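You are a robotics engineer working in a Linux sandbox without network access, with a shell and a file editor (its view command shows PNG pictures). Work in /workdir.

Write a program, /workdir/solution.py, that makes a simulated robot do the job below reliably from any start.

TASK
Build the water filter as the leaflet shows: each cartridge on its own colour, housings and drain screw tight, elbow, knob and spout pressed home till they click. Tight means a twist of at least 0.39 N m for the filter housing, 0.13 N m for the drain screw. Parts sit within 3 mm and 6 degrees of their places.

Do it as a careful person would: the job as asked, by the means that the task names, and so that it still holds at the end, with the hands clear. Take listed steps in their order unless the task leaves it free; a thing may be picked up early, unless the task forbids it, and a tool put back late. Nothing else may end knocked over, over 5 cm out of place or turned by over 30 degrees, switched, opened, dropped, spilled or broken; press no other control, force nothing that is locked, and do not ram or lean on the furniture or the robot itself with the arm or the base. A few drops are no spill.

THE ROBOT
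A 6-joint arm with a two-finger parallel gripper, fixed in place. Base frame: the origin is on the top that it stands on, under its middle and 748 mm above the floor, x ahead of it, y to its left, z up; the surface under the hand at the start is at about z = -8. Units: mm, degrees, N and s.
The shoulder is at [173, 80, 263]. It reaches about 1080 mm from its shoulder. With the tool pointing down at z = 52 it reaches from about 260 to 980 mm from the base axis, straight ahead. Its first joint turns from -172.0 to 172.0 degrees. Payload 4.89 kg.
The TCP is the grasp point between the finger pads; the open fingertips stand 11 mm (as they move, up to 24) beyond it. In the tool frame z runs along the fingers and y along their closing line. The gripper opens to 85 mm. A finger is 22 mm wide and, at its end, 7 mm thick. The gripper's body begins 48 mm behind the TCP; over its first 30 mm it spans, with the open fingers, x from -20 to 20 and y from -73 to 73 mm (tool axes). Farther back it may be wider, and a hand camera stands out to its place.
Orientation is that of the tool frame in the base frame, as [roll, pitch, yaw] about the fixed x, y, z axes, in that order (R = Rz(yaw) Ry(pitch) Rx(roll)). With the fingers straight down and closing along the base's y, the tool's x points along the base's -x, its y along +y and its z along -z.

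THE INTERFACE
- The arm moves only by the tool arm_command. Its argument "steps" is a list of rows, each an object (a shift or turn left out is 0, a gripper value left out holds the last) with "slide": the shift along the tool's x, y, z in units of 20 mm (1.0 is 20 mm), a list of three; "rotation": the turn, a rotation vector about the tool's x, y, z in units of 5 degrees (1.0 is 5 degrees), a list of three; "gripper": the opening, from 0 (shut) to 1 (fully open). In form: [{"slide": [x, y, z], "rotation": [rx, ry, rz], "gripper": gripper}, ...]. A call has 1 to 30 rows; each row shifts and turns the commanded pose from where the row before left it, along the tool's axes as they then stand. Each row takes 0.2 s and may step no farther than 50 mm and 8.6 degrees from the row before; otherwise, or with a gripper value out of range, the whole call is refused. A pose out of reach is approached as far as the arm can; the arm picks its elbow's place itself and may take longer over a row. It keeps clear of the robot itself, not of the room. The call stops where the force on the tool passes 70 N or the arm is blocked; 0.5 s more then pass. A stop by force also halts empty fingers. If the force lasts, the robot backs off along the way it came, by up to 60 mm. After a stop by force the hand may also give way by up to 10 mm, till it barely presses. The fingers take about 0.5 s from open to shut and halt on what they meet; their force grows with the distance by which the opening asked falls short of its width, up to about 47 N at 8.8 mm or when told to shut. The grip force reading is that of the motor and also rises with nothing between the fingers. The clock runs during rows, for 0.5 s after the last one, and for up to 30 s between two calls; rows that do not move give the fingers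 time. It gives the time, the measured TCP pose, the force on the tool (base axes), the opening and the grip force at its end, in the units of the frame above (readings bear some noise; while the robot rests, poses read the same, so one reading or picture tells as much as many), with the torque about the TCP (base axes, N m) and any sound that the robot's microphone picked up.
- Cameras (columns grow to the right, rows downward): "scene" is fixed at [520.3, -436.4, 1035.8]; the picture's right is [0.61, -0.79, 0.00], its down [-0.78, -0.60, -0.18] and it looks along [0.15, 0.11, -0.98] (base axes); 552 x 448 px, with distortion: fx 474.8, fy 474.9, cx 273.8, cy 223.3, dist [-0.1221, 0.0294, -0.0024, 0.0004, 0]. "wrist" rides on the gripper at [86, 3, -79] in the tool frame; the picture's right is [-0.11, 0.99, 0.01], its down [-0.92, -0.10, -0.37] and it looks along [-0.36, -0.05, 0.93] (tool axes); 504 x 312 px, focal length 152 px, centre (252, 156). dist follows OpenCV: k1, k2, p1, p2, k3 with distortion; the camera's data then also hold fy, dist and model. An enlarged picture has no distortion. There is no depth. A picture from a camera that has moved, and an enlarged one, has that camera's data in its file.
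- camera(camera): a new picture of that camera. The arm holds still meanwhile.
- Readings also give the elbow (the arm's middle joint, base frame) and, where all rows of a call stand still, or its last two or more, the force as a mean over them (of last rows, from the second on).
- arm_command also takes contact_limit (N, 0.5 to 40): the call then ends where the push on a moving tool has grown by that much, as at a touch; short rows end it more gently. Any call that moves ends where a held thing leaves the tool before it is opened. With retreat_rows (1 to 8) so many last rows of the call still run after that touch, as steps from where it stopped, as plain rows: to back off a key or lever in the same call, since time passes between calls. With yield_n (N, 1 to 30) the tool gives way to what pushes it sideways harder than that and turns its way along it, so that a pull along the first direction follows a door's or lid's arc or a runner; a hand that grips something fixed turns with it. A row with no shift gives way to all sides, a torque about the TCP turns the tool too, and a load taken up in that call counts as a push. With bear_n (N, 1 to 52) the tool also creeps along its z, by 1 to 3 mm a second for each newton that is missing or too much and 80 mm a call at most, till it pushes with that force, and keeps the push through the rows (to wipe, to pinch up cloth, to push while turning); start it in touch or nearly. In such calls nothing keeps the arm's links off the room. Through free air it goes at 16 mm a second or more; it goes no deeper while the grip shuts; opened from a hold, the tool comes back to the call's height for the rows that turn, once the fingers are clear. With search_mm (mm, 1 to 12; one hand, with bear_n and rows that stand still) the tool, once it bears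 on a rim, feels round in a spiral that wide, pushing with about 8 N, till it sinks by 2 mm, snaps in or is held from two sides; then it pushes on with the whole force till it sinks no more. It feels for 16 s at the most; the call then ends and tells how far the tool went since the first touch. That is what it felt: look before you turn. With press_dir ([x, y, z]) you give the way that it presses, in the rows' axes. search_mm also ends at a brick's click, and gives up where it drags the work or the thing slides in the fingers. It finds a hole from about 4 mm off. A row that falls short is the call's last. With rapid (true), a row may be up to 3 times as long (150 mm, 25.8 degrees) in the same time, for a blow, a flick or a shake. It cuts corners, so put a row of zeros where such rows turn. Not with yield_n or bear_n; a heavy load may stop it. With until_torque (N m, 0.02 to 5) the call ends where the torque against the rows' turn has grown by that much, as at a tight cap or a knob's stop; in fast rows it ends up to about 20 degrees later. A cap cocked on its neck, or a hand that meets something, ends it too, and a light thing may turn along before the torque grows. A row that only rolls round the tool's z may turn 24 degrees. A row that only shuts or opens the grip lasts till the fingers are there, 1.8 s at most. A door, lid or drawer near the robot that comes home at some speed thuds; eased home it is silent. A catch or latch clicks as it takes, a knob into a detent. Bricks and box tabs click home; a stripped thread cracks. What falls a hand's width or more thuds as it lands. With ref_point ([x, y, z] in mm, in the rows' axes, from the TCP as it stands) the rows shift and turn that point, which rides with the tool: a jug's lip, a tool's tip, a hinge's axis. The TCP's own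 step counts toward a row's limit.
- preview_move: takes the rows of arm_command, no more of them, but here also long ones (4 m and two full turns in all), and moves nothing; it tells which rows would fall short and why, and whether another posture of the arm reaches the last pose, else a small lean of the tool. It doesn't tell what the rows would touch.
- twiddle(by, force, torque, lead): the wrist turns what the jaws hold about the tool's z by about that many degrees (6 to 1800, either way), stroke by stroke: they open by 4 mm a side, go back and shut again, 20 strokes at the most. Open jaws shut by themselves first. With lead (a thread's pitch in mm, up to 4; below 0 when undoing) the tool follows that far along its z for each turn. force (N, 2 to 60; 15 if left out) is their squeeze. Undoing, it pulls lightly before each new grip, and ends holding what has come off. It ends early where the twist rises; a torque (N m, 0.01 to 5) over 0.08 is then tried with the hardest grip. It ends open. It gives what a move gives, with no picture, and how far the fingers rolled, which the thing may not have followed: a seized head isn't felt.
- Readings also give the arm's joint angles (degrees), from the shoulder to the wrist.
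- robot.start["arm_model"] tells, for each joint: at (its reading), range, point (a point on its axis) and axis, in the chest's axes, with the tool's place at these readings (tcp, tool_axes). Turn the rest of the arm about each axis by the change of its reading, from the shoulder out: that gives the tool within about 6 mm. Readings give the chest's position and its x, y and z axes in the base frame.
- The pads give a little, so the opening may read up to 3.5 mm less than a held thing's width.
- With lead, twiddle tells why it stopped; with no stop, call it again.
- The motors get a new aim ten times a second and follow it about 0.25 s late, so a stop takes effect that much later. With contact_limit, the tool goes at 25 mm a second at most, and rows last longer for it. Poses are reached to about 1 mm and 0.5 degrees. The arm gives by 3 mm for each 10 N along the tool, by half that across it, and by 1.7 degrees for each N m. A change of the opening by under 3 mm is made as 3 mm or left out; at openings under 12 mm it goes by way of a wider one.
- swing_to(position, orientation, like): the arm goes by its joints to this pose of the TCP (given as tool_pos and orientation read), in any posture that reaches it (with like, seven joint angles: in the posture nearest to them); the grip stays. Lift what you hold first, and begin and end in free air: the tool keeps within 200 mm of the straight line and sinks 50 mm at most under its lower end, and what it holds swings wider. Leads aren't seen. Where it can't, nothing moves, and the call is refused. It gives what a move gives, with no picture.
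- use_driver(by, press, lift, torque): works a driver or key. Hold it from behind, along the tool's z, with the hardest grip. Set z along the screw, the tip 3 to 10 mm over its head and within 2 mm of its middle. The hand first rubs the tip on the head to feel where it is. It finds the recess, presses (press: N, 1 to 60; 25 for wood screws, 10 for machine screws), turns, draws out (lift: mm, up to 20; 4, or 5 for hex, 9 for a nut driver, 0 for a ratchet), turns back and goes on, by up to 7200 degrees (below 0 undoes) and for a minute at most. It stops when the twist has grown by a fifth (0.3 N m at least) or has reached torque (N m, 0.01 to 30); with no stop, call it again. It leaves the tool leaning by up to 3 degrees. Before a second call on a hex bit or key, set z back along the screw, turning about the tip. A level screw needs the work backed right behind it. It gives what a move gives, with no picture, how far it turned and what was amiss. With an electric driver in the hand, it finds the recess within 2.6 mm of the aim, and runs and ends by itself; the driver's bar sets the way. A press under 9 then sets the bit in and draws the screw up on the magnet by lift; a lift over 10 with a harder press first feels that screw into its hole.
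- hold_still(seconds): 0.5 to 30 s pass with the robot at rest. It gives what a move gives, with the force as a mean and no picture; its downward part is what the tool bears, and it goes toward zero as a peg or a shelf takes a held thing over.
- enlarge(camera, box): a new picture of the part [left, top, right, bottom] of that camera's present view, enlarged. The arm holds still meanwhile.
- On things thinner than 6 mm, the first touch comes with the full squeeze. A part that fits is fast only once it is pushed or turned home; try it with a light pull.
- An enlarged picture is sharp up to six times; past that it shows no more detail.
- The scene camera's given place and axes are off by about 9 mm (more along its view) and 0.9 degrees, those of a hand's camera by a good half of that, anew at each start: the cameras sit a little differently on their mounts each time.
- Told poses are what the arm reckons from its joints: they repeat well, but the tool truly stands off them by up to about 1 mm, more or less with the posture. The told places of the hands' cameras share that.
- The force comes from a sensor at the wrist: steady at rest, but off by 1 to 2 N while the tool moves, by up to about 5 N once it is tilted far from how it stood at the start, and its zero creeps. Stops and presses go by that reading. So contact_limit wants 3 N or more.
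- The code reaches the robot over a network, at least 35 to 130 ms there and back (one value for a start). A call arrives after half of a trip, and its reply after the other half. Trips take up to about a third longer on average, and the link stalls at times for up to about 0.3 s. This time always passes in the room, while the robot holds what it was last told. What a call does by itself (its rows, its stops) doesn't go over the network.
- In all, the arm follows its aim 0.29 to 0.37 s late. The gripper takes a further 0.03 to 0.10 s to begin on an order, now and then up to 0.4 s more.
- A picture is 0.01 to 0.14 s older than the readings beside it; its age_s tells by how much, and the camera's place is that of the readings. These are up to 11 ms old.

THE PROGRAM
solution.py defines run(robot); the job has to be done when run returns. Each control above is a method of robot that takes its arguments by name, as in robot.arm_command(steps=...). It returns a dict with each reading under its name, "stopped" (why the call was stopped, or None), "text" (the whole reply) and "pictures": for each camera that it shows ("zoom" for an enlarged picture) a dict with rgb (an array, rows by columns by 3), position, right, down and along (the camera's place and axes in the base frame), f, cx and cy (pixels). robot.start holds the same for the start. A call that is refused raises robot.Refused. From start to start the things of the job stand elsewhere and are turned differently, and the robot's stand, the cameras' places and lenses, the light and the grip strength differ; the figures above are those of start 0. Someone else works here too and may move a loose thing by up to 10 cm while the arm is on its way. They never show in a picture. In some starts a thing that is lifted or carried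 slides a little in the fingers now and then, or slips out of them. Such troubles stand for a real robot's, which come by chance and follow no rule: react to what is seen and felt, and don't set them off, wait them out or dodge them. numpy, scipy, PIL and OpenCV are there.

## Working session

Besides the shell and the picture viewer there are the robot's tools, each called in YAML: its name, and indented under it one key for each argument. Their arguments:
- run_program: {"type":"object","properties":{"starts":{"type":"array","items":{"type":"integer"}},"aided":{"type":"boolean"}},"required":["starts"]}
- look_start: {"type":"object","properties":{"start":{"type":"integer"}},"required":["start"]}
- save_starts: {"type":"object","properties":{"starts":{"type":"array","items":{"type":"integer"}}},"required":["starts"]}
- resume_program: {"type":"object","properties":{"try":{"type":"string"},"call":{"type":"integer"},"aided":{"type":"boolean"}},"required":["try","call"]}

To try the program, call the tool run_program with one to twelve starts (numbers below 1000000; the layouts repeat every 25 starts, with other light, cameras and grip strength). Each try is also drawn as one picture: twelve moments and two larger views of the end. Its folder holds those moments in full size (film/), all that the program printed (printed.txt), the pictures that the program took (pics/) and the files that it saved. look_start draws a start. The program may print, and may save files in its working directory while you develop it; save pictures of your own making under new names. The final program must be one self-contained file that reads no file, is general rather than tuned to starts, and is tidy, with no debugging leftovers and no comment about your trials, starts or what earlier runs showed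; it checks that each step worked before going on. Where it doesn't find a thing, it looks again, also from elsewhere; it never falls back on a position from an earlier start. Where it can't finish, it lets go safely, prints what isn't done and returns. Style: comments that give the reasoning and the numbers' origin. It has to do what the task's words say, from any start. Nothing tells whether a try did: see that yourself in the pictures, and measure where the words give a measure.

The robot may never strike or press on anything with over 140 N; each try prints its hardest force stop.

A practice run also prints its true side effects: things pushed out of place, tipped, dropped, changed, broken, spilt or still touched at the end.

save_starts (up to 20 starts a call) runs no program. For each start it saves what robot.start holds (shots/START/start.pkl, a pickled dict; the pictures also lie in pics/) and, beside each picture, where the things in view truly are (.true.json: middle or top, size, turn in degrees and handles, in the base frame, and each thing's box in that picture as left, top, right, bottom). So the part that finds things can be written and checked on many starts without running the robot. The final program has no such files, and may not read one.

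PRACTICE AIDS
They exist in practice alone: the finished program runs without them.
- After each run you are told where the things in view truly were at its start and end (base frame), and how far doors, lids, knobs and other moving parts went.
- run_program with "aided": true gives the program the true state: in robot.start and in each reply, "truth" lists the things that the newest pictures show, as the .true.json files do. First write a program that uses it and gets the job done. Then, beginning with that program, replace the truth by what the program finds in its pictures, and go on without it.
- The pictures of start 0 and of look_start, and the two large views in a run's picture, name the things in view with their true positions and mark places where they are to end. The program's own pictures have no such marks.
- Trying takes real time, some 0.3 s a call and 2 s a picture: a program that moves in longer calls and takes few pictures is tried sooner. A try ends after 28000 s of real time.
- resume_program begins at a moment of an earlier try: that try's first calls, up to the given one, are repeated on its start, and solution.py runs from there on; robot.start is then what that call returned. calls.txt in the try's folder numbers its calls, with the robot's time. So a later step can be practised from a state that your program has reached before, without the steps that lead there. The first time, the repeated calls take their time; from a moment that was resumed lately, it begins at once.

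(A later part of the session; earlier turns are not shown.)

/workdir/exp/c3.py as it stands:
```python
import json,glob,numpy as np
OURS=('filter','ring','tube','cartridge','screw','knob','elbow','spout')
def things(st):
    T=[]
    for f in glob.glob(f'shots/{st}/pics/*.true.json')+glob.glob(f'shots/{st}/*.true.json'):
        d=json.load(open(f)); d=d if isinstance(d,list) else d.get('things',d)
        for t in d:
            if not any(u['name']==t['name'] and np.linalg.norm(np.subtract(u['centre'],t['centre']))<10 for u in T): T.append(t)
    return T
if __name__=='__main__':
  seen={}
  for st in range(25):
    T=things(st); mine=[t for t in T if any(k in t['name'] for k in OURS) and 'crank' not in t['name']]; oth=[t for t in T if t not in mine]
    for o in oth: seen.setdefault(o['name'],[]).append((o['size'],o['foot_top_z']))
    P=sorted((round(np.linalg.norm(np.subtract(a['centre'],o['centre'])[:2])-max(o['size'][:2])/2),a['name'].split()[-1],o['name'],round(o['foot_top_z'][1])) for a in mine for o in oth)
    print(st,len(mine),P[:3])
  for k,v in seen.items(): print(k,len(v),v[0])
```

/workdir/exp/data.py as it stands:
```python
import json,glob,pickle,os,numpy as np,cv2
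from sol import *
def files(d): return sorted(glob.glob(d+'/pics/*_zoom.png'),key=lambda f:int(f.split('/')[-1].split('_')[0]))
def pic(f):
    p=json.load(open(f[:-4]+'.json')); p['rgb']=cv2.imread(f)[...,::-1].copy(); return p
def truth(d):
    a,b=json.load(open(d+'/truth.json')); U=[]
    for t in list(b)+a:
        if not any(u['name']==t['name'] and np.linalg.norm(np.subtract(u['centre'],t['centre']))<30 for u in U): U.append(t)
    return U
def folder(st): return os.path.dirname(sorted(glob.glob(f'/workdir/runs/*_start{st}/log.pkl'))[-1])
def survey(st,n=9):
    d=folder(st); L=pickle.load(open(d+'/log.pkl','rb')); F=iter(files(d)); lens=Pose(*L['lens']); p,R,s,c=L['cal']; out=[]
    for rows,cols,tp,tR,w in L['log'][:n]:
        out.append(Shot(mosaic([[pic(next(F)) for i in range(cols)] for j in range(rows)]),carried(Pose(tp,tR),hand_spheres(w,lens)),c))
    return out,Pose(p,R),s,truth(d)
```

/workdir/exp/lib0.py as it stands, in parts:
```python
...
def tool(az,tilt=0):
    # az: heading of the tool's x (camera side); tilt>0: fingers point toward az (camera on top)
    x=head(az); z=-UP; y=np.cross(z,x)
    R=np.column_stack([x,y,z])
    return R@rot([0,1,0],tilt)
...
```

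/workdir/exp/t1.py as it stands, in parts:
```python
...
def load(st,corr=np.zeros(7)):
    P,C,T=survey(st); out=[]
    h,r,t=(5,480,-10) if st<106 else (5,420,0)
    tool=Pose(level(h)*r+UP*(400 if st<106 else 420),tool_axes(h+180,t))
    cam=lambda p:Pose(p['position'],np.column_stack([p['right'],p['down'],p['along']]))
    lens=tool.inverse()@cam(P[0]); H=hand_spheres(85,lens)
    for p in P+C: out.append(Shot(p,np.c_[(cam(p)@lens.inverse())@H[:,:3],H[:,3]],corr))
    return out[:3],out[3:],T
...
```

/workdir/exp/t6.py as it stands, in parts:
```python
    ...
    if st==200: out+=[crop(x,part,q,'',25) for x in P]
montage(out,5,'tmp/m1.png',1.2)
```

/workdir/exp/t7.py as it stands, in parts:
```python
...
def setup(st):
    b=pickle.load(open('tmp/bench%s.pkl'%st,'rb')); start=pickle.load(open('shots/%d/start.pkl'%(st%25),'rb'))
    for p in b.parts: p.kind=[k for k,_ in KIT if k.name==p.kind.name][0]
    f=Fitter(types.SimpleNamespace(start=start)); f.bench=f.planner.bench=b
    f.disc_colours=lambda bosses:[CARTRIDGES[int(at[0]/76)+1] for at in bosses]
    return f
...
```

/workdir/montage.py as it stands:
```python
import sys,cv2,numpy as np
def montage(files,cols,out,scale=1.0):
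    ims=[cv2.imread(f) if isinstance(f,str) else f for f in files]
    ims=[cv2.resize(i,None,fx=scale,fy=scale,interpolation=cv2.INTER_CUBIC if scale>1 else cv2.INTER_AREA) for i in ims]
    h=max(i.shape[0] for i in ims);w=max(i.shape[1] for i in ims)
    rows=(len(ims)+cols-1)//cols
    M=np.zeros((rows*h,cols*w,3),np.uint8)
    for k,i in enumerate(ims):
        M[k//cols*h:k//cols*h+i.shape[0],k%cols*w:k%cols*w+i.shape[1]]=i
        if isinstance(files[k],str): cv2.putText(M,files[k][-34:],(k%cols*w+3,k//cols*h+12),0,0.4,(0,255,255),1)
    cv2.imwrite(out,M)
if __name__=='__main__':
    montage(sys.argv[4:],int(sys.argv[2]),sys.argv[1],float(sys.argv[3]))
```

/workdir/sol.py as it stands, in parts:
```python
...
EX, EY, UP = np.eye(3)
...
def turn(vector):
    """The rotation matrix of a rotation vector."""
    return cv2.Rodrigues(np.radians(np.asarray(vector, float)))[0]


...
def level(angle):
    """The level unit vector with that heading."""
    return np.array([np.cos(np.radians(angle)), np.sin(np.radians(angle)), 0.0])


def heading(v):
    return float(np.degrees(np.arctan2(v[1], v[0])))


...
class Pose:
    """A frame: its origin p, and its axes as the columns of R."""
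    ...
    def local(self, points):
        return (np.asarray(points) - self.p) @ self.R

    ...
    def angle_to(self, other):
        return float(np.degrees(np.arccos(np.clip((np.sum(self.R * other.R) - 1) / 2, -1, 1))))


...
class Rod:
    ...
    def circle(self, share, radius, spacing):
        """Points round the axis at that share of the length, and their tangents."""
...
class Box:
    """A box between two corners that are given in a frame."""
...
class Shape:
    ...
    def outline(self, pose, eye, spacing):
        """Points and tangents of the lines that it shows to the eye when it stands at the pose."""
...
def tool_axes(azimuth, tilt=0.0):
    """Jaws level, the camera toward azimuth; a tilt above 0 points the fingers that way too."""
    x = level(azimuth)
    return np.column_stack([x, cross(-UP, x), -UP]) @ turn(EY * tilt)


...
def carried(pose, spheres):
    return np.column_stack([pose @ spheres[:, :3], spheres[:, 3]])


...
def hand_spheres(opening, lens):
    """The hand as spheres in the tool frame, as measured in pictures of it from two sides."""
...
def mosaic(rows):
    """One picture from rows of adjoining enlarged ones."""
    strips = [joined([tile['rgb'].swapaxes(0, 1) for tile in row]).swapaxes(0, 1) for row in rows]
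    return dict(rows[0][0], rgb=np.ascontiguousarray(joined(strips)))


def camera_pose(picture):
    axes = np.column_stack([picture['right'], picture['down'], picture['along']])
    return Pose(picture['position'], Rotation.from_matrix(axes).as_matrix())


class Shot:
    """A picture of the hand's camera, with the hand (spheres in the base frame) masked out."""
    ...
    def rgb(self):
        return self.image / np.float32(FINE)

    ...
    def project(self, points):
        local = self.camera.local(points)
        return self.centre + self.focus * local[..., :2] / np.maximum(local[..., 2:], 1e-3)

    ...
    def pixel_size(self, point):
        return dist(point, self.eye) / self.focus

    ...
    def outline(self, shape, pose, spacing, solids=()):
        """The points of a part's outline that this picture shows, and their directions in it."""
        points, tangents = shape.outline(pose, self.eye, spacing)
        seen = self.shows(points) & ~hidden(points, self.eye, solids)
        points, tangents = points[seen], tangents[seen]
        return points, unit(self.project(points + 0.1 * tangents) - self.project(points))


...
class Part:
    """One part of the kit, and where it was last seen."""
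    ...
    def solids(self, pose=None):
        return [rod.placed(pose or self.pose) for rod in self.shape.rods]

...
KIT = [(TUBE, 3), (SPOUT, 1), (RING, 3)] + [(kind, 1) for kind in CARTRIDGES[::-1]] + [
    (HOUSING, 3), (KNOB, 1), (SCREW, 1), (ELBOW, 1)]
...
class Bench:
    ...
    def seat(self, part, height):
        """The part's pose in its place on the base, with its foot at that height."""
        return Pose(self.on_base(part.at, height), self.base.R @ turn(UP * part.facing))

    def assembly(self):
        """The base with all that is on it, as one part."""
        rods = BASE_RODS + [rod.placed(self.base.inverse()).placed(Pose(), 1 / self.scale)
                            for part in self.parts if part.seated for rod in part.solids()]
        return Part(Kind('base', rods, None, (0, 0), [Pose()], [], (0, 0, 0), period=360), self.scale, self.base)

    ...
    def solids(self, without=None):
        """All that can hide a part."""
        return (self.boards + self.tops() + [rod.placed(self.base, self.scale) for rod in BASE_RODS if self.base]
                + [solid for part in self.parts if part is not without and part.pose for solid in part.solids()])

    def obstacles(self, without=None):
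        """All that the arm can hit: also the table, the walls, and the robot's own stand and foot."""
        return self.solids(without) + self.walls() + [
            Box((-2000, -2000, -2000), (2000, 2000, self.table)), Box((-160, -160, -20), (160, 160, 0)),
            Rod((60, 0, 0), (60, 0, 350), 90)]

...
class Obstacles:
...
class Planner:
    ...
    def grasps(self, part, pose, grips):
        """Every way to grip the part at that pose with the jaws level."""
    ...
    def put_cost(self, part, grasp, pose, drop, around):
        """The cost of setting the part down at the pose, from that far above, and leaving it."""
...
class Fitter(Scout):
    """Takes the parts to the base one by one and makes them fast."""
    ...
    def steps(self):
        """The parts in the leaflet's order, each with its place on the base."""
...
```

run_program:
  starts: [0]
  aided: true

```text
start 0: the program ran to its end; ended at 133 s after 95 calls; force stops 0; side effects: none; picture: runs/019_start0/film.png
truly, at the start (base frame, mm): filter base middle [732.0, -354.0, 17.0], turned -43.0 degrees; seal ring middle [530.0, -347.0, 7.0], turned 141.0 degrees; core tube middle [856.0, -679.0, 52.0], turned -34.0 degrees; sediment cartridge middle [529.0, -32.0, 40.0], turned -97.0 degrees; seal ring middle [577.0, -432.0, 7.0], turned 115.0 degrees; core tube middle [900.0, -621.0, 52.0], turned 95.0 degrees; carbon cartridge middle [466.0, -232.0, 40.0], turned 50.0 degrees; seal ring middle [634.0, -506.0, 7.0], turned 124.0 degrees; core tube middle [945.0, -563.0, 52.0], turned -8.0 degrees; resin cartridge middle [671.0, -160.0, 40.0], turned -80.0 degrees; filter housing middle [594.0, -202.0, 22.0], turned -141.0 degrees; filter housing middle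 [360.0, -251.0, 21.0], turned -91.0 degrees; filter housing middle [807.0, -218.0, 22.0], turned 110.0 degrees; inlet elbow middle [666.0, -592.0, 0.0], turned 105.0 degrees; drain screw middle [491.0, -467.0, 5.0], turned -41.0 degrees; flow knob middle [593.0, -673.0, 7.0], turned 101.0 degrees
truly, at the end (base frame, mm): filter base middle [732.0, -354.0, 17.0], turned -43.0 degrees; seal ring middle [530.0, -347.0, 7.0], turned 141.0 degrees; core tube middle [856.0, -679.0, 52.0], turned -34.0 degrees; sediment cartridge middle [529.0, -32.0, 40.0], turned -97.0 degrees; seal ring middle [577.0, -432.0, 7.0], turned 115.0 degrees; core tube middle [900.0, -621.0, 52.0], turned 95.0 degrees; carbon cartridge middle [466.0, -232.0, 40.0], turned 50.0 degrees; seal ring middle [634.0, -506.0, 7.0], turned 124.0 degrees; core tube middle [945.0, -563.0, 52.0], turned -8.0 degrees; resin cartridge middle [671.0, -160.0, 40.0], turned -80.0 degrees; filter housing middle [594.0, -202.0, 22.0], turned -141.0 degrees; filter housing middle [360.0, -251.0, 21.0], turned -91.0 degrees; filter housing middle [807.0, -218.0, 22.0], turned 110.0 degrees; inlet elbow middle [666.0, -592.0, 0.0], turned 105.0 degrees; drain screw middle [491.0, -467.0, 5.0], turned -41.0 degrees; flow knob middle [593.0, -673.0, 7.0], turned 101.0 degrees
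[ 1.1 -0.3  0.4] [-0.1  -0.17  0.2 ]
 plain [ 1.  -0.2  0.1] [-0.1  -0.17  0.2 ]
 plain [ 0.9 -0.4  0.1] [-0.1  -0.17  0.2 ]
 contact [ 0.8 -0.4 -0.2] [-0.1  -0.17  0.2 ]
 contact [ 0.9 -0.2  0.4] [-0.1  -0.17  0.2 ]
 contact [ 1.  -0.4  0.1] [-0.1  -0.17  0.2 ]
 slow [ 0.9 -0.3  0.5] [-0.1  -0.17  0.2 ]
 slow [ 1.  -0.4 -0.2] [-0.1  -0.17  0.2 ]
 plain [ 1.  -0.2  0.1] [-0.1  -0.17  0.2 ]
 plain [ 0.8 -0.2  0. ] [-0.1  -0.17  0.2 ]
 side 0.5 [ 0.8 -0.7  0.3] [-0.1  -0.17  0.2 ]
 side 0.5 [ 0.2 -0.4  0.3] [-0.1  -0.17  0.2 ]
 side -0.5 [0.3 0.1 0.2] [-0.1  -0.17  0.2 ]
 side -0.5 [ 0.9 -0.1 -0.1] [-0.1  -0.17  0.2 ]
 side -0.5 [0.  0.  0.1] [-0.1  -0.17  0.2 ]
long [ 1.2 -0.2  0.3] [-0.13  0.08  0.17]
 rest [ 1.2 -0.1  0.3] [-0.13  0.08  0.17]
 hold [ 1.2 -0.1  0.3] [-0.13  0.08  0.17]
 plain [ 1.1 -0.3  0.5] [-0.13  0.08  0.17]
 plain [ 1.  -0.3  0. ] [-0.13  0.08  0.17]
 plain [ 0.8 -0.1  0.2] [-0.08  0.16  0.17]
 contact [ 0.8 -0.1  0.2] [-0.13  0.08  0.17]
 contact [ 0.9 -0.3  0.8] [-0.13  0.08  0.17]
 contact [ 0.9 -0.2  0.4] [-0.13  0.08  0.17]
 slow [ 0.9 -0.4  0.9] [-0.13  0.08  0.17]
 slow [ 0.9 -0.5  0.2] [-0.13  0.08  0.17]
 plain [ 1.1 -0.2  0.2] [-0.13  0.08  0.17]
 plain [ 0.9 -0.3  1.3] [-0.13  0.08  0.17]
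 side 0.5 [0.3 0.  0.9] [-0.13  0.08  0.17]
 side 0.5 [ 0.4 -0.5  1.1] [-0.13  0.08  0.17]
 side -0.5 [ 0.1 -0.1  1.2] [-0.13  0.08  0.17]
 side -0.5 [ 0.8 -0.5  0.7] [-0.13  0.08  0.17]
 side -0.5 [0.7 0.2 0.6] [-0.13  0.08  0.17]
long [0.3 0.  0.7] [ 0.14 -0.01  0.  ]
 on [0.3  0.1  0.65] [ 0.08 -0.12 -0.3 ]
 back [0.4  0.1  0.55] [ 0.22  0.05 -0.2 ]
 shut [0.4  0.1  0.45] [0.22 0.05 0.2 ]
 on [0.5 0.3 0.4] [ 0.08 -0.12  0.  ]
 back [0.6 0.4 0.3] [0.22 0.05 0.2 ]
 shut [0.6 0.4 0.3] [0.22 0.05 0.1 ]
 on [0.6  0.5  0.35] [ 0.18 -0.13  0.  ]
 back [0.7  0.5  0.25] [ 0.28 -0.02  0.1 ]
 shut [0.7  0.5  0.15] [ 0.28 -0.02  0.  ]
 on [-0.1  0.1 -0.1] [ 0.16 -0.23  0.  ]
 back [ 0.1  0.3 -0.3] [ 0.28 -0.02  0.2 ]
 shut [ 0.1  0.3 -0.4] [ 0.28 -0.02  0.2 ]
 on [ 0.6  -0.1  -0.25] [ 0.16 -0.23  0.2 ]
 back [ 0.7  -0.1  -0.35] [ 0.14 -0.01  0.  ]
 shut [ 0.7  -0.2  -0.45] [0.22 0.05 0.  ]
 on [ 0.7 -0.1 -0.4] [ 0.08 -0.12 -0.2 ]
 back [ 0.7  0.  -0.5] [ 0.28 -0.02  0.2 ]
 shut [ 0.8 -0.1 -0.2] [ 0.28 -0.02  0.2 ]
stopped in row 18: the force on the tool changed by as much as was asked; the commanded pose now lies on the row's line, as far along as the tool got
stop [ 0.7  -0.3  -0.02] [-0.1  -0.17  0.1 ]
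up [ 0.3   0.   -0.12] [-0.1  -0.17  0.1 ]
```

```bash
cd /workdir && python3 -c "
import pickle;s=pickle.load(open('shots/1/start.pkl','rb'));print(s.keys());print(s['text'][:600])"; grep -l "until_torque" runs/0{0,1}*_start0/solution.py | head -12; cut -c1-170 runs/007_start0/printed.txt | tail -22; sed -n '/^40[0-9] /,/^46[0-9] /p' runs/018_start201/printed.txt | cut -c1-120 | awk 'NR<9||NR>32'
```

```text
dict_keys(['stopped', 'text', 'time', 'tool_pos', 'orientation', 'contact_force', 'wrist_torque', 'grip_width', 'grasp_force', 'joint angles', 'elbow', 'chest position', 'chest axes', 'pictures', 'arm_model'])
time: 0.0
tool_pos: [430.4, -121.6, 251.2]
orientation: [180.0, 0.0, 180.0]
contact_force: [0.0, 0.0, 0.0]
wrist_torque: [0.0, 0.0, 0.0]
grip_width: 85.1
grasp_force: 0.1
joint angles: [-38.3, -10.6, 0.0, 129.2, 118.6, 90.0, -38.3]
elbow: [3.0, 53.9, 681.1]
chest position: [-0.1, 0.0, 262.9]
chest axes: [[1.0, 0.0, 0.0], [0.0, 1.0, 0.0], [0.0, 0.0, 1.0]]
runs/010_start0/solution.py
runs/011_start0/solution.py
runs/015_start0/solution.py
runs/018_start0/solution.py
runs/019_start0/solution.py
[ 480.3 -540.4   15.3] [-2.6  4.4 14.5]
[ 480.3 -540.4   15.3] [-2.8  4.6 14.5]
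[ 480.3 -540.4   15.4] [-1.8  3.2  9.9]
[ 480.3 -540.4   15.4] [-0.7  1.9  5.5]
[ 480.3 -540.3   15.4] [-0.3  0.5  1.1]
time: 161.1
tool_pos: [480.3, -540.4, 15.3]
orientation: [-179.9, 0.0, 150.0]
contact_force: [-7.5, 12.7, 39.9]
mean force: [-6.42, 10.98, 33.89]
wrist_torque: [0.26, 0.13, 0.01]
grip_width: 0.0
grasp_force: 34.9
joint angles: [-63.4, 47.3, 0.0, 91.3, 138.7, 90.1, -33.4]
elbow: [205.9, -275.9, 551.0]
joints allow a turn about the tool's z of: [200.0, -140.0]
chest position: [-0.1, 0.2, 263.1]
chest axes: [[1.0, 0.0, 0.0006], [0.0, 1.0, -0.0007], [-0.0006, 0.0007, 1.0]]
[ 480.3 -540.4   15.3] [-7.4 12.8 39.8]
move [ 480.3 -540.4   35.3] err [  0.2   0.2 -18.5] [0. 0. 0.] F [-0.6  0.8  0.5] w 0.0  
move [ 480 -540    0] err [ 0.4 -0.2 15.3] [ 0.1 -0.   0. ] F [-0.1  0.2  1.1] w 0.0 stopped in row 2: the force on the tool changed by as much as was asked; the commande
move [ 480.4 -540.2   35.3] err [-0.1 -0.2  0. ] [0. 0. 0.] F [-0.3  0.5  0. ] w 0.0  
408 #278   match housing 1 0.58 [ 1.7 -0.6  0.2] 0.8 [0.4 0.4 0.4] TRUE[-0.8  1.4  1.8] tilt 0
414 #282     STOP stopped in row 2: the held thing left the tool; the commanded pose is now the measured one
419 #283   turned 330 z 6.0 [ 2.3  2.2 -0.1] 0.01 39.1 8.2 None
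431 #286   turned 660 z 3.4 [ 2.4  1.3 -1.6] 0.03 39.1 8.0 None
452 #291   turned 982 z 1.8 [-0.5  1.6  0.1] -0.16 39.1 9.2 stopped in row 6: the torque grew by the amount asked; the c
460 #295     twist -165.2 0.84 [-7.1  1.7  7.5]
```

```bash
cd /workdir && for r in 010 011 015; do echo == $r; grep -n -i "T \[" runs/${r}_start0/printed.txt | grep -i "turn\|screw\|stroke\|tight" | cut -c1-150 | head -8; done; tail -4 runs/015_start0/printed.txt | cut -c1-700; grep -n "twist" runs/018_start201/printed.txt | head -3
```

```text
== 010
27:twiddle [ 684.9 -272.9  168.4] az 110.4 F [0.1 0.  0.3] T [-0.01, 0.01, 0.0] w 58.0 0.0  {'fingers rolled': 900.0, 'strokes': 6}
30:twiddle [ 685.3 -273.1  168.4] az 31.0 F [-0.1  0.6  0.4] T [-0.11, -0.03, 0.0] w 58.4 0.1 the twist at the wrist rose to the torque asked for {'fi
33:twiddle [ 685.3 -272.8  168.1] az 28.0 F [-0.7  0.8  0.7] T [-0.12, -0.13, 0.0] w 57.6 0.1 the twist at the wrist rose to the torque asked for {'fi
44:turn [ 751.8 -331.5  175.3] az 20.3 F [3.5 7.2 6.1] T [-0.02, -0.02, 0.04] w 39.2 46.5  
47:turn [ 752.  -331.3  169.8] az 20.3 F [3.8 6.3 5.8] T [0.16, -0.11, 0.04] w 39.2 46.6  
50:turn [ 752.1 -331.4  165.6] az 20.2 F [2.8 7.5 7.4] T [0.07, -0.01, 0.04] w 39.2 46.6  
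53:turn [ 750.  -332.2  164.3] az 108.0 F [ 0.2 -2.8  0. ] T [-0.18, -0.05, -0.9] w 39.2 46.4 stopped in row 20: the torque grew by the amount asked 
65:turn [ 816.1 -395.3   95.3] az 19.9 F [0.  0.3 1.1] T [-0.05, -0.02, 0.02] w 57.6 0.0  {'stops so far': '2, the hardest at 135 N'}
== 011
1:screw [ 492.  -465.8   31.1] az -133.0 F [ 0.  -0.2 -0.1] T [0.01, -0.01, 0.0] w 23.2 47.0  
3:turn [ 666.7 -358.    70.8] az 20.0 F [-3.3 -0.7  3.4] T [-0.02, -0.04, 0.01] w 23.2 47.1  
5:turn [ 666.5 -358.2   68.7] az 20.1 F [-1.1  1.   5.6] T [-0.05, 0.08, 0.02] w 23.2 46.7  
7:turn [ 667.1 -357.9   65.9] az 19.8 F [-0.1  0.5  3.3] T [-0.06, -0.03, 0.02] w 23.2 46.4  
9:turn [ 666.5 -358.3   63.3] az 19.9 F [-0.8  0.7  2.9] T [-0.03, -0.01, 0.02] w 23.2 46.7  
11:turn [ 666.7 -358.1   61. ] az 20.1 F [0.2 0.1 3.4] T [0.02, 0.1, 0.02] w 23.2 46.7  
== 015
23:screw [ 492.1 -466.5   30.8] az -133.0 F [-0.4 -0.1  0.4] T [0.02, -0.06, 0.0] w 23.2 47.0  
26:turn t=86.5 [ 666.4 -358.1   70.4] az 20.1 F [-0.9  1.1  3. ] T [-0.05, -0.01, 0.03] w 23.2 17.6  
28:turn t=96.3 [ 666.5 -357.9   68.9] az 20.1 F [-0.9  0.7  3.1] T [-0.06, -0.04, 0.02] w 23.2 17.1  
30:turn t=105.4 [ 666.3 -358.    66.9] az 20.1 F [-0.7  0.9  0.4] T [-0.09, -0.08, 0.02] w 23.2 17.2  
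32:turn t=114.4 [ 666.4 -357.8   65.5] az 20.1 F [-0.8  0.4  3.4] T [-0.03, -0.06, 0.01] w 23.2 16.9  
34:turn t=123.6 [ 666.6 -358.    63.4] az 20.0 F [-0.6  0.8  2.7] T [-0.04, 0.02, 0.02] w 23.2 17.9  
36:turn t=133.8 [ 666.8 -357.9   61.6] az 20.3 F [-0.3  0.2  0.4] T [-0.05, -0.06, 0.01] w 23.2 17.3  
38:turn t=143.0 [ 666.8 -357.9   60.3] az 85.0 F [-0.4  0.1  1.2] T [-0.03, -0.07, -0.09] w 23.2 17.3 stopped in row 16: the torque grew by the amount
   true [([-45.0, -47.0, 46.0], -3.0, 0, [24.0, 52.0])]
regrip [ 666.8 -357.9   60.1] az 152.9 F [-0.1  0.   1.1] T [-0.09, 0.02, 0.0] w 23.6 46.4  
151.2 0.11 snap; 149.4 0.13 ; 147.2 0.13 ; 145.4 0.14 ; 143.2 0.14 ; 141.7 0.29 ; 139.4 0.23 ; 137.7 0.33 ; 135.9 0.44 ; 134.1 0.56 ; 132.2 0.67 ; 130.4 0.74 ; 128.3 0.63 ; 126.2 0.58 ; 123.9 0.53 ; 121.9 0.51 ; 119.9 0.46 ; 117.9 0.42 ; 115.8 0.39 ; 113.7 0.34 ; 111.6 0.30 ; 109.4 0.23 ; 107.7 0.31 ; 105.8 0.44 ; 104.1 0.55 ;    true [([-45.0, -47.0, 46.0], -14.0, 0, [24.0, 52.0])]
   true [([-0.0, -0.0, 25.0], -43.0, 0, [-8.0, 42.0])]
163:460 #295     twist -165.2 0.84 [-7.1  1.7  7.5]
164:461 #297     twist -164.1 1.33 [-2.7  0.   8.5]
188:567 #345     twist -163.8 0.25 [-4.5 -1.8  7.6]
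```

```bash
cd /workdir && export OMP_NUM_THREADS=1 OPENBLAS_NUM_THREADS=1 && cat > exp/t10.py <<'EOF'
from t8 import *
for st in map(int,sys.argv[1:]):
  f=setup(st); b=f.bench; parts=f.steps(); pl=f.planner
  for p in parts[:13]: p.pose=b.seat(p,p.kind.home)
  p=parts[13]; around=Obstacles(b.obstacles(p)); print(st,'base',b.base.p,heading(b.base.x),'elbow',p.middle,p.pose.z,p.pose.x)
  for gi in (0,1):
    print('grip',gi,'rows tilt, cols azimuth rel. base 0..345')
    for tilt in range(-60,61,20):
        line=''
        for az in range(0,360,15):
            best=np.inf
            for flip in (0,180):
                p.facing=az+flip+(90 if gi==0 else 0); pose=b.seat(p,p.kind.rest)
                g=min(pl.grasps(p,pose,p.kind.grips[gi:gi+1]),key=lambda g:g.tool.angle_to(Pose(R=tool_axes(heading(b.base.x)+az,tilt))))
                best=min(best,pl.put_cost(p,g,pose,30,around))
            line+=' %2.0f'%min(best,99) if best<np.inf else '  .'
        print('%3d'%tilt,line)
EOF
python3 -c "
import sys; sys.path+=['exp']; sys.argv=['','203','207','201']; import t10"
```

```text
203 base [ 689.7 -190.6   -1.6] 124.63333388544015 elbow [ 901.  -513.7    6.7] [ 0.9 -0.5 -0. ] [-0.5 -0.9 -0.1]
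grip 0 rows tilt, cols azimuth rel. base 0..345
-60   .  .  .  .  .  .  .  .  .  .  .  .  .  .  .  .  .  .  .  .  .  .  .  .
-40   .  .  .  .  .  .  .  .  .  .  .  .  .  .  .  .  .  .  .  .  . 14  7  .
-20   .  .  .  .  .  .  .  .  .  .  .  .  . 31  . 16  6  6  5  5  5  5 46  .
  0   . 43  5  .  .  .  .  5 11  .  .  .  . 67  . 14  .  .  7  5 11  .  .  .
 20   5  3  3  4  5  5  4  5  5  6 47  .  .  .  .  .  .  .  .  .  .  .  .  .
 40   .  .  .  .  .  .  7  9  5  5  8  .  .  .  .  .  .  .  .  .  .  .  .  .
 60   .  .  .  .  .  .  .  .  .  .  .  .  .  .  .  .  .  .  .  .  .  .  .  .
grip 1 rows tilt, cols azimuth rel. base 0..345
-60   .  .  .  .  .  .  .  .  .  .  .  .  .  .  .  .  .  .  .  .  .  .  .  .
-40   .  .  .  .  .  .  .  .  .  .  .  .  .  .  .  .  .  .  .  .  .  .  7  .
-20   .  .  .  .  .  .  .  .  .  .  .  .  . 33  . 18  6  6  6  6  5  5  .  .
  0   .  .  7  .  .  .  .  7 13  .  .  .  .  .  . 16  .  . 12  6 13  .  .  .
 20   6  4  4  5  5  5  5  5  5  6  .  .  .  .  .  .  .  .  .  .  .  .  .  .
 40   .  .  .  .  .  .  9 14  6  6  8  .  .  .  .  .  .  .  .  .  .  .  .  .
 60   .  .  .  .  .  .  .  .  .  .  .  .  .  .  .  .  .  .  .  .  .  .  .  .
207 base [ 674.6 -119.5   -6.6] 130.16714628698162 elbow [ 979.5 -326.2    1.4] [-0.9  0.3  0. ] [ 0.3  0.9 -0.1]
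grip 0 rows tilt, cols azimuth rel. base 0..345
-60   .  .  .  .  .  .  .  .  .  .  .  .  .  .  .  .  .  .  .  .  .  .  .  .
-40   .  .  .  .  .  .  .  .  .  .  .  8 18  .  .  . 28  6  6  5  5  5  6  .
-20   .  .  .  .  .  .  .  .  .  .  .  . 11 32  .  .  6  6  5  5  5  5  .  .
  0   .  .  4  .  .  .  .  7 14  .  .  .  .  .  . 14  .  .  7  5 14  .  .  .
 20   6  4  3  4  4  5  5  5  5  6  .  .  .  .  .  .  .  .  .  .  .  .  .  .
 40   5  .  .  . 21  4  4  4  5  5  7  .  .  .  .  .  .  .  .  .  .  .  .  6
 60   .  .  .  .  .  .  .  .  .  .  .  .  .  .  .  .  .  .  .  .  .  . 43  .
grip 1 rows tilt, cols azimuth rel. base 0..345
-60   .  .  .  .  .  .  .  .  .  .  .  .  .  .  .  .  .  .  .  .  .  .  .  .
-40   .  .  .  .  .  .  .  .  .  .  .  9 20  .  .  . 81  7  6  6  6  5  6  .
-20   .  .  .  .  .  .  .  .  .  .  .  . 12  .  .  .  8  6  6  6  5  6  .  .
  0   .  .  5  .  .  .  .  . 16  .  .  .  .  .  . 15  .  . 11  6 16  .  .  .
 20   6  4  4  4  5  5  5  5  5  6  .  .  .  .  .  .  .  .  .  .  .  .  .  .
 40   7  .  .  . 24  5  5  5  5  6  7  .  .  .  .  .  .  .  .  .  .  .  .  6
 60   .  .  .  .  .  .  .  .  .  .  .  .  .  .  .  .  .  .  .  .  .  . 25  .
201 base [ 726.9 -233.3   -0.1] -44.31083362756591 elbow [ 723.4 -549.2    8.4] [ 0.4 -0.9 -0. ] [-0.9 -0.4 -0.1]
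grip 0 rows tilt, cols azimuth rel. base 0..345
-60   .  .  .  .  .  .  .  .  .  . 21  4  4  4  4  4  5  9  8  6  7  9 17  .
-40   .  .  .  .  .  .  .  .  .  .  .  5  4  3  4  4  4  5  5  5  6  6  7  .
-20   .  .  .  .  .  .  .  .  .  .  .  .  5  3  4  4  4  4  5  5  5  6 33  .
  0   .  . 14  .  .  .  .  8 10  .  .  .  . 30  4  5  .  .  6  5 11  .  .  .
 20  24  . 11  6  6  6  5  5  4  4 31  .  .  .  .  .  .  .  .  .  .  .  .  .
 40  21  . 11  6  6  5  5  5  4  4  4  .  .  .  .  .  .  .  .  .  .  .  .  7
 60  28  . 18  6  6  9  7  4  4  4  4  8  .  .  .  .  .  .  .  .  .  . 22  8
grip 1 rows tilt, cols azimuth rel. base 0..345
-60   .  .  .  .  .  .  .  .  .  . 16  4  4  4  4  5  6 10  8  6  7  9 17  .
-40   .  .  .  .  .  .  .  .  .  .  .  6  4  4  4  5  5  5  6  6  6  7  7  .
-20   .  .  .  .  .  .  .  .  .  .  .  .  5  4  4  4  5  5  5  6  6  6  .  .
  0   .  . 15  .  .  .  .  . 12  .  .  .  .  .  4  7  .  . 12  6 13  .  .  .
 20  23  . 12  6  7  6  6  5  5  5  .  .  .  .  .  .  .  .  .  .  .  .  .  .
 40  23  . 13  7  6  6  6  5  5  5  5  .  .  .  .  .  .  .  .  .  .  .  .  8
 60  30  . 19  7  7 10  8  5  5  5  4 12  .  .  .  .  .  .  .  .  .  . 17  8
```

```bash
cd /workdir && cat > exp/c4.py <<'EOF'
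import sys; sys.path+=['.','exp']
from c3 import *
from sol import *
import pickle
from montage import montage
ims=[]
for st in range(25):
    T=things(st); b=[t for t in T if t['name']=='filter base'][0]; c=np.array(b['centre']); yaw=b['yaw']
    if level(yaw)[1]>0: yaw+=180
    F=Pose(np.r_[c[:2],b['foot_top_z'][0]],turn(UP*yaw))
    p=pickle.load(open(f'shots/{st}/start.pkl','rb'))['pictures']['scene']
    x,y=np.meshgrid(np.arange(-560,560,4.),np.arange(320,-480,-4.)); P=F@np.dstack([x,y,0*x]).reshape(-1,3)
    L=camera_pose(p).local(P); px=cv2.projectPoints(L,np.zeros(3),np.zeros(3),np.array([[p['f'],0,p['cx']],[0,p['f'],p['cy']],[0,0,1.]]),np.array(p['dist'],float))[0].reshape(x.shape+(2,))
    im=cv2.remap(p['rgb'][...,::-1],px.astype('f4'),None,1); im=np.clip(im*1.3,0,255).astype('u1')
    cv2.circle(im,(140,80+50),32,(0,255,0),1); cv2.putText(im,str(st),(3,15),0,0.5,(255,255,255)); ims.append(im)
montage(ims,5,'tmp/m1.png',1)
EOF
python3 exp/c4.py
```

```text
(no output)
```

View /workdir/tmp/m1.png

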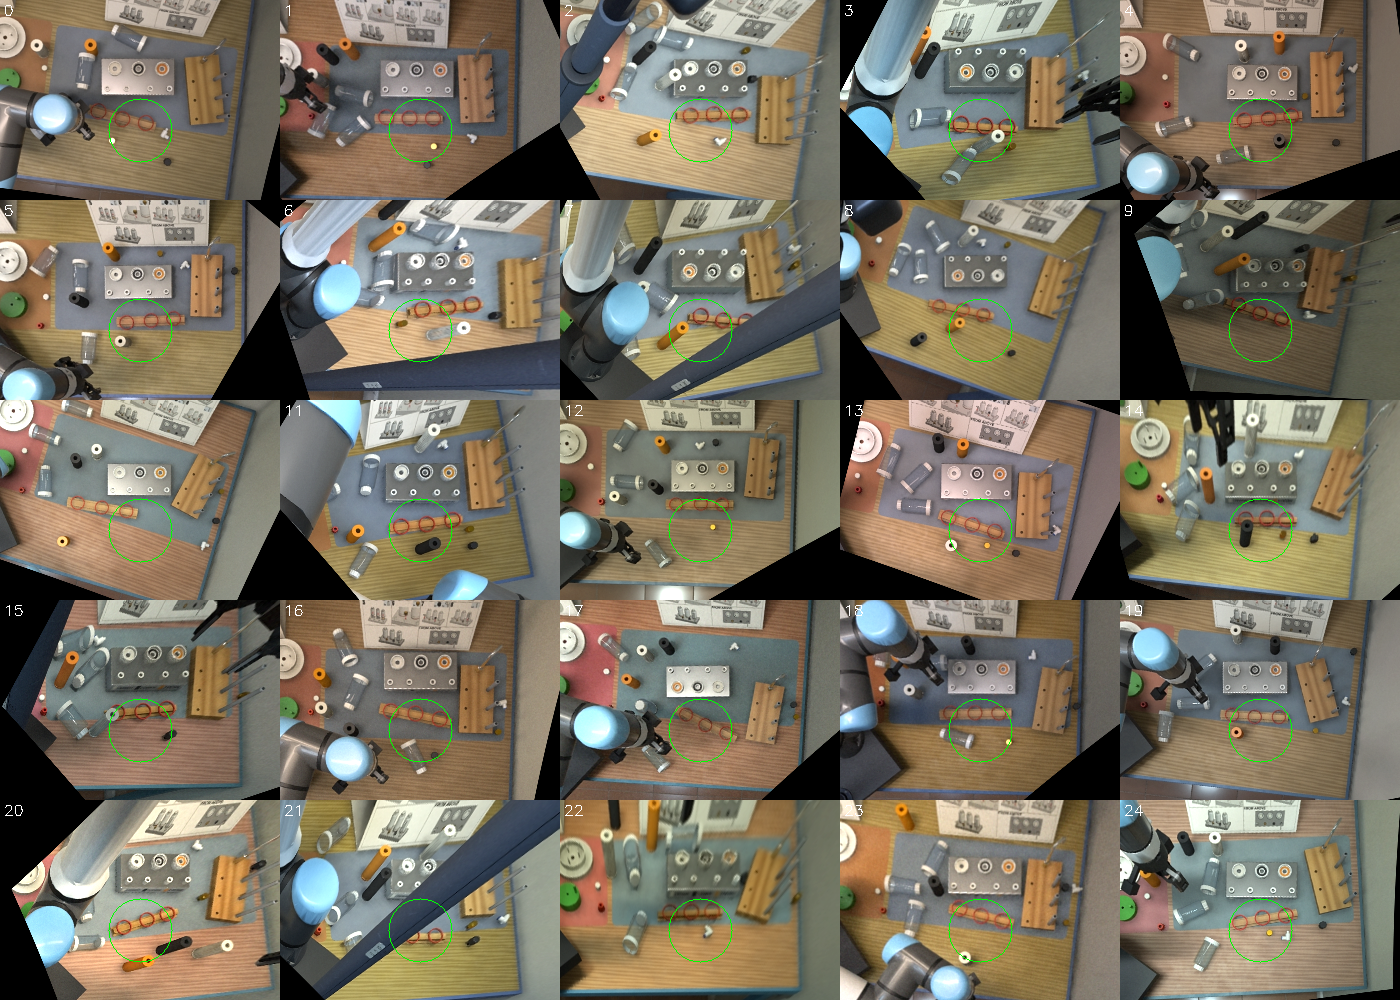

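```bash
cd /workdir && cat > exp/rp.py <<'EOF'
"replay: R=Run('018_start0'); f,args,shots=R.at(call,name) rebuilds the Fitter at a logged call; draw(shot,[(shape,pose,colour)])"
import sys; sys.path+=['.','exp']
from data import *
import types,sol,builtins
from montage import montage
np.set_printoptions(precision=1,suppress=True,linewidth=200)
sol.note=lambda *a:print(*a); sol._true=lambda *a:''
class Run:
    def __init__(s,name):
        s.d=glob.glob('/workdir/runs/'+name)[0]; s.L=pickle.load(open(s.d+'/log.pkl','rb')); s.F=files(s.d); s.lens=Pose(*s.L['lens'])
        s.first=np.r_[0,np.cumsum([r*c for r,c,*_ in s.L['log']])]; s.states=s.L['states']; s.st=int(s.d.split('start')[-1].split('_')[0])
    def shot(s,n):
        rows,cols,tp,tR,w=s.L['log'][n]; F=iter(s.F[s.first[n]:])
        sh=Shot(mosaic([[pic(next(F)) for i in range(cols)] for j in range(rows)]),carried(Pose(tp,tR),hand_spheres(w,s.lens)),s.L['cal'][3]); sh.tool=Pose(tp,tR); return sh
    def at(s,call,name=None):
        return s.build(min((x for x in s.states if name in (None,x['name'])),key=lambda x:abs(x['call']-call)))
    def build(s,x):
        f=Fitter(types.SimpleNamespace(start=pickle.load(open('shots/%d/start.pkl'%(s.st%25),'rb')))); b=f.bench
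        f.camera.lens=f.planner.lens=s.lens
        P=lambda p:p and Pose(*p); B=lambda v:v and Box(-v[2],v[2],Pose(v[0],v[1]))
        b.base,b.scale,b.table,b.white,b.right_end,b.rack,b.ridge,b.boards=P(x['base']),x['scale'],x['table'],x['white'],x['right_end'],B(x['rack']),B(x['ridge']),[B(v) for v in x['boards']]
        b.centre=P(s.states[0]['base']).p
        for name,pose,at,facing,seated,fast in x['parts']:
            p=Part([k for k,_ in KIT if k.name==name][0],b.scale,P(pose)); p.at,p.facing,p.seated,p.fast=at,facing,seated,fast; b.parts.append(p)
        f.arm.pose=f.arm.aim=P(x['tool']); f.arm.q=x['q']; f.arm.opening=x['opening']
        if x.get('held') is not None: f.held,f.hold=b.parts[x['held']],P(x['hold'])
        args=[b.parts[v] if t=='part' else P(v) if t=='pose' else [s.shot(n) for n in v] if t=='shots' else v for t,v in x['args']]
        n=iter(range(x['shot'],9999)); f.camera.look=lambda *a,**k:s.shot(next(n))
        return f,args,x
def draw(shot,items,solids=(),size=620,crop=None,gain=1.3):
    im=np.clip(shot.rgb[...,::-1]*gain,0,255).astype('u1'); lo=np.zeros(2)
    if crop is not None:
        px=shot.project(crop); lo=np.clip(px.min(0)-25,0,None).astype(int); hi=(px.max(0)+25).astype(int); im=im[lo[1]:hi[1],lo[0]:hi[0]]
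    k=size/max(im.shape); im=cv2.resize(im,None,fx=k,fy=k,interpolation=cv2.INTER_CUBIC)
    for (shape,pose),c in zip(items,[(0,255,0),(255,0,255),(0,255,255),(255,255,0)]*9):
        for u in (shot.project(shot.outline(shape,pose,7*shot.pixel_size(pose@shape.middle)/k,solids)[0])-lo+0.5)*k-0.5: cv2.circle(im,tuple((u*16).astype(int)),12,c,-1,cv2.LINE_AA,4)
    return im
EOF
export OMP_NUM_THREADS=1; python3 - <<'EOF'
import sys; sys.path+=['exp']
from rp import *
R=Run('018_start0'); ims=[]
for c in (273,403):
    f,(p,shots,*_),x=R.at(c,'match'); b=f.bench
    ims.append(draw(shots[0],[(p.shape,b.seat(p,p.kind.rest+1 if c==273 else p.kind.home))],crop=p.pose@p.shape.skin))
f,(p,),x=R.at(188,'sight_seat'); a=f.bench.assembly()
for n in (0,1): ims.append(draw(R.shot(x['shot']+n),[(a.shape,a.pose)],p.solids()))
montage(ims,2,'tmp/m1.png',1)
EOF
```

```text
(no output)
```

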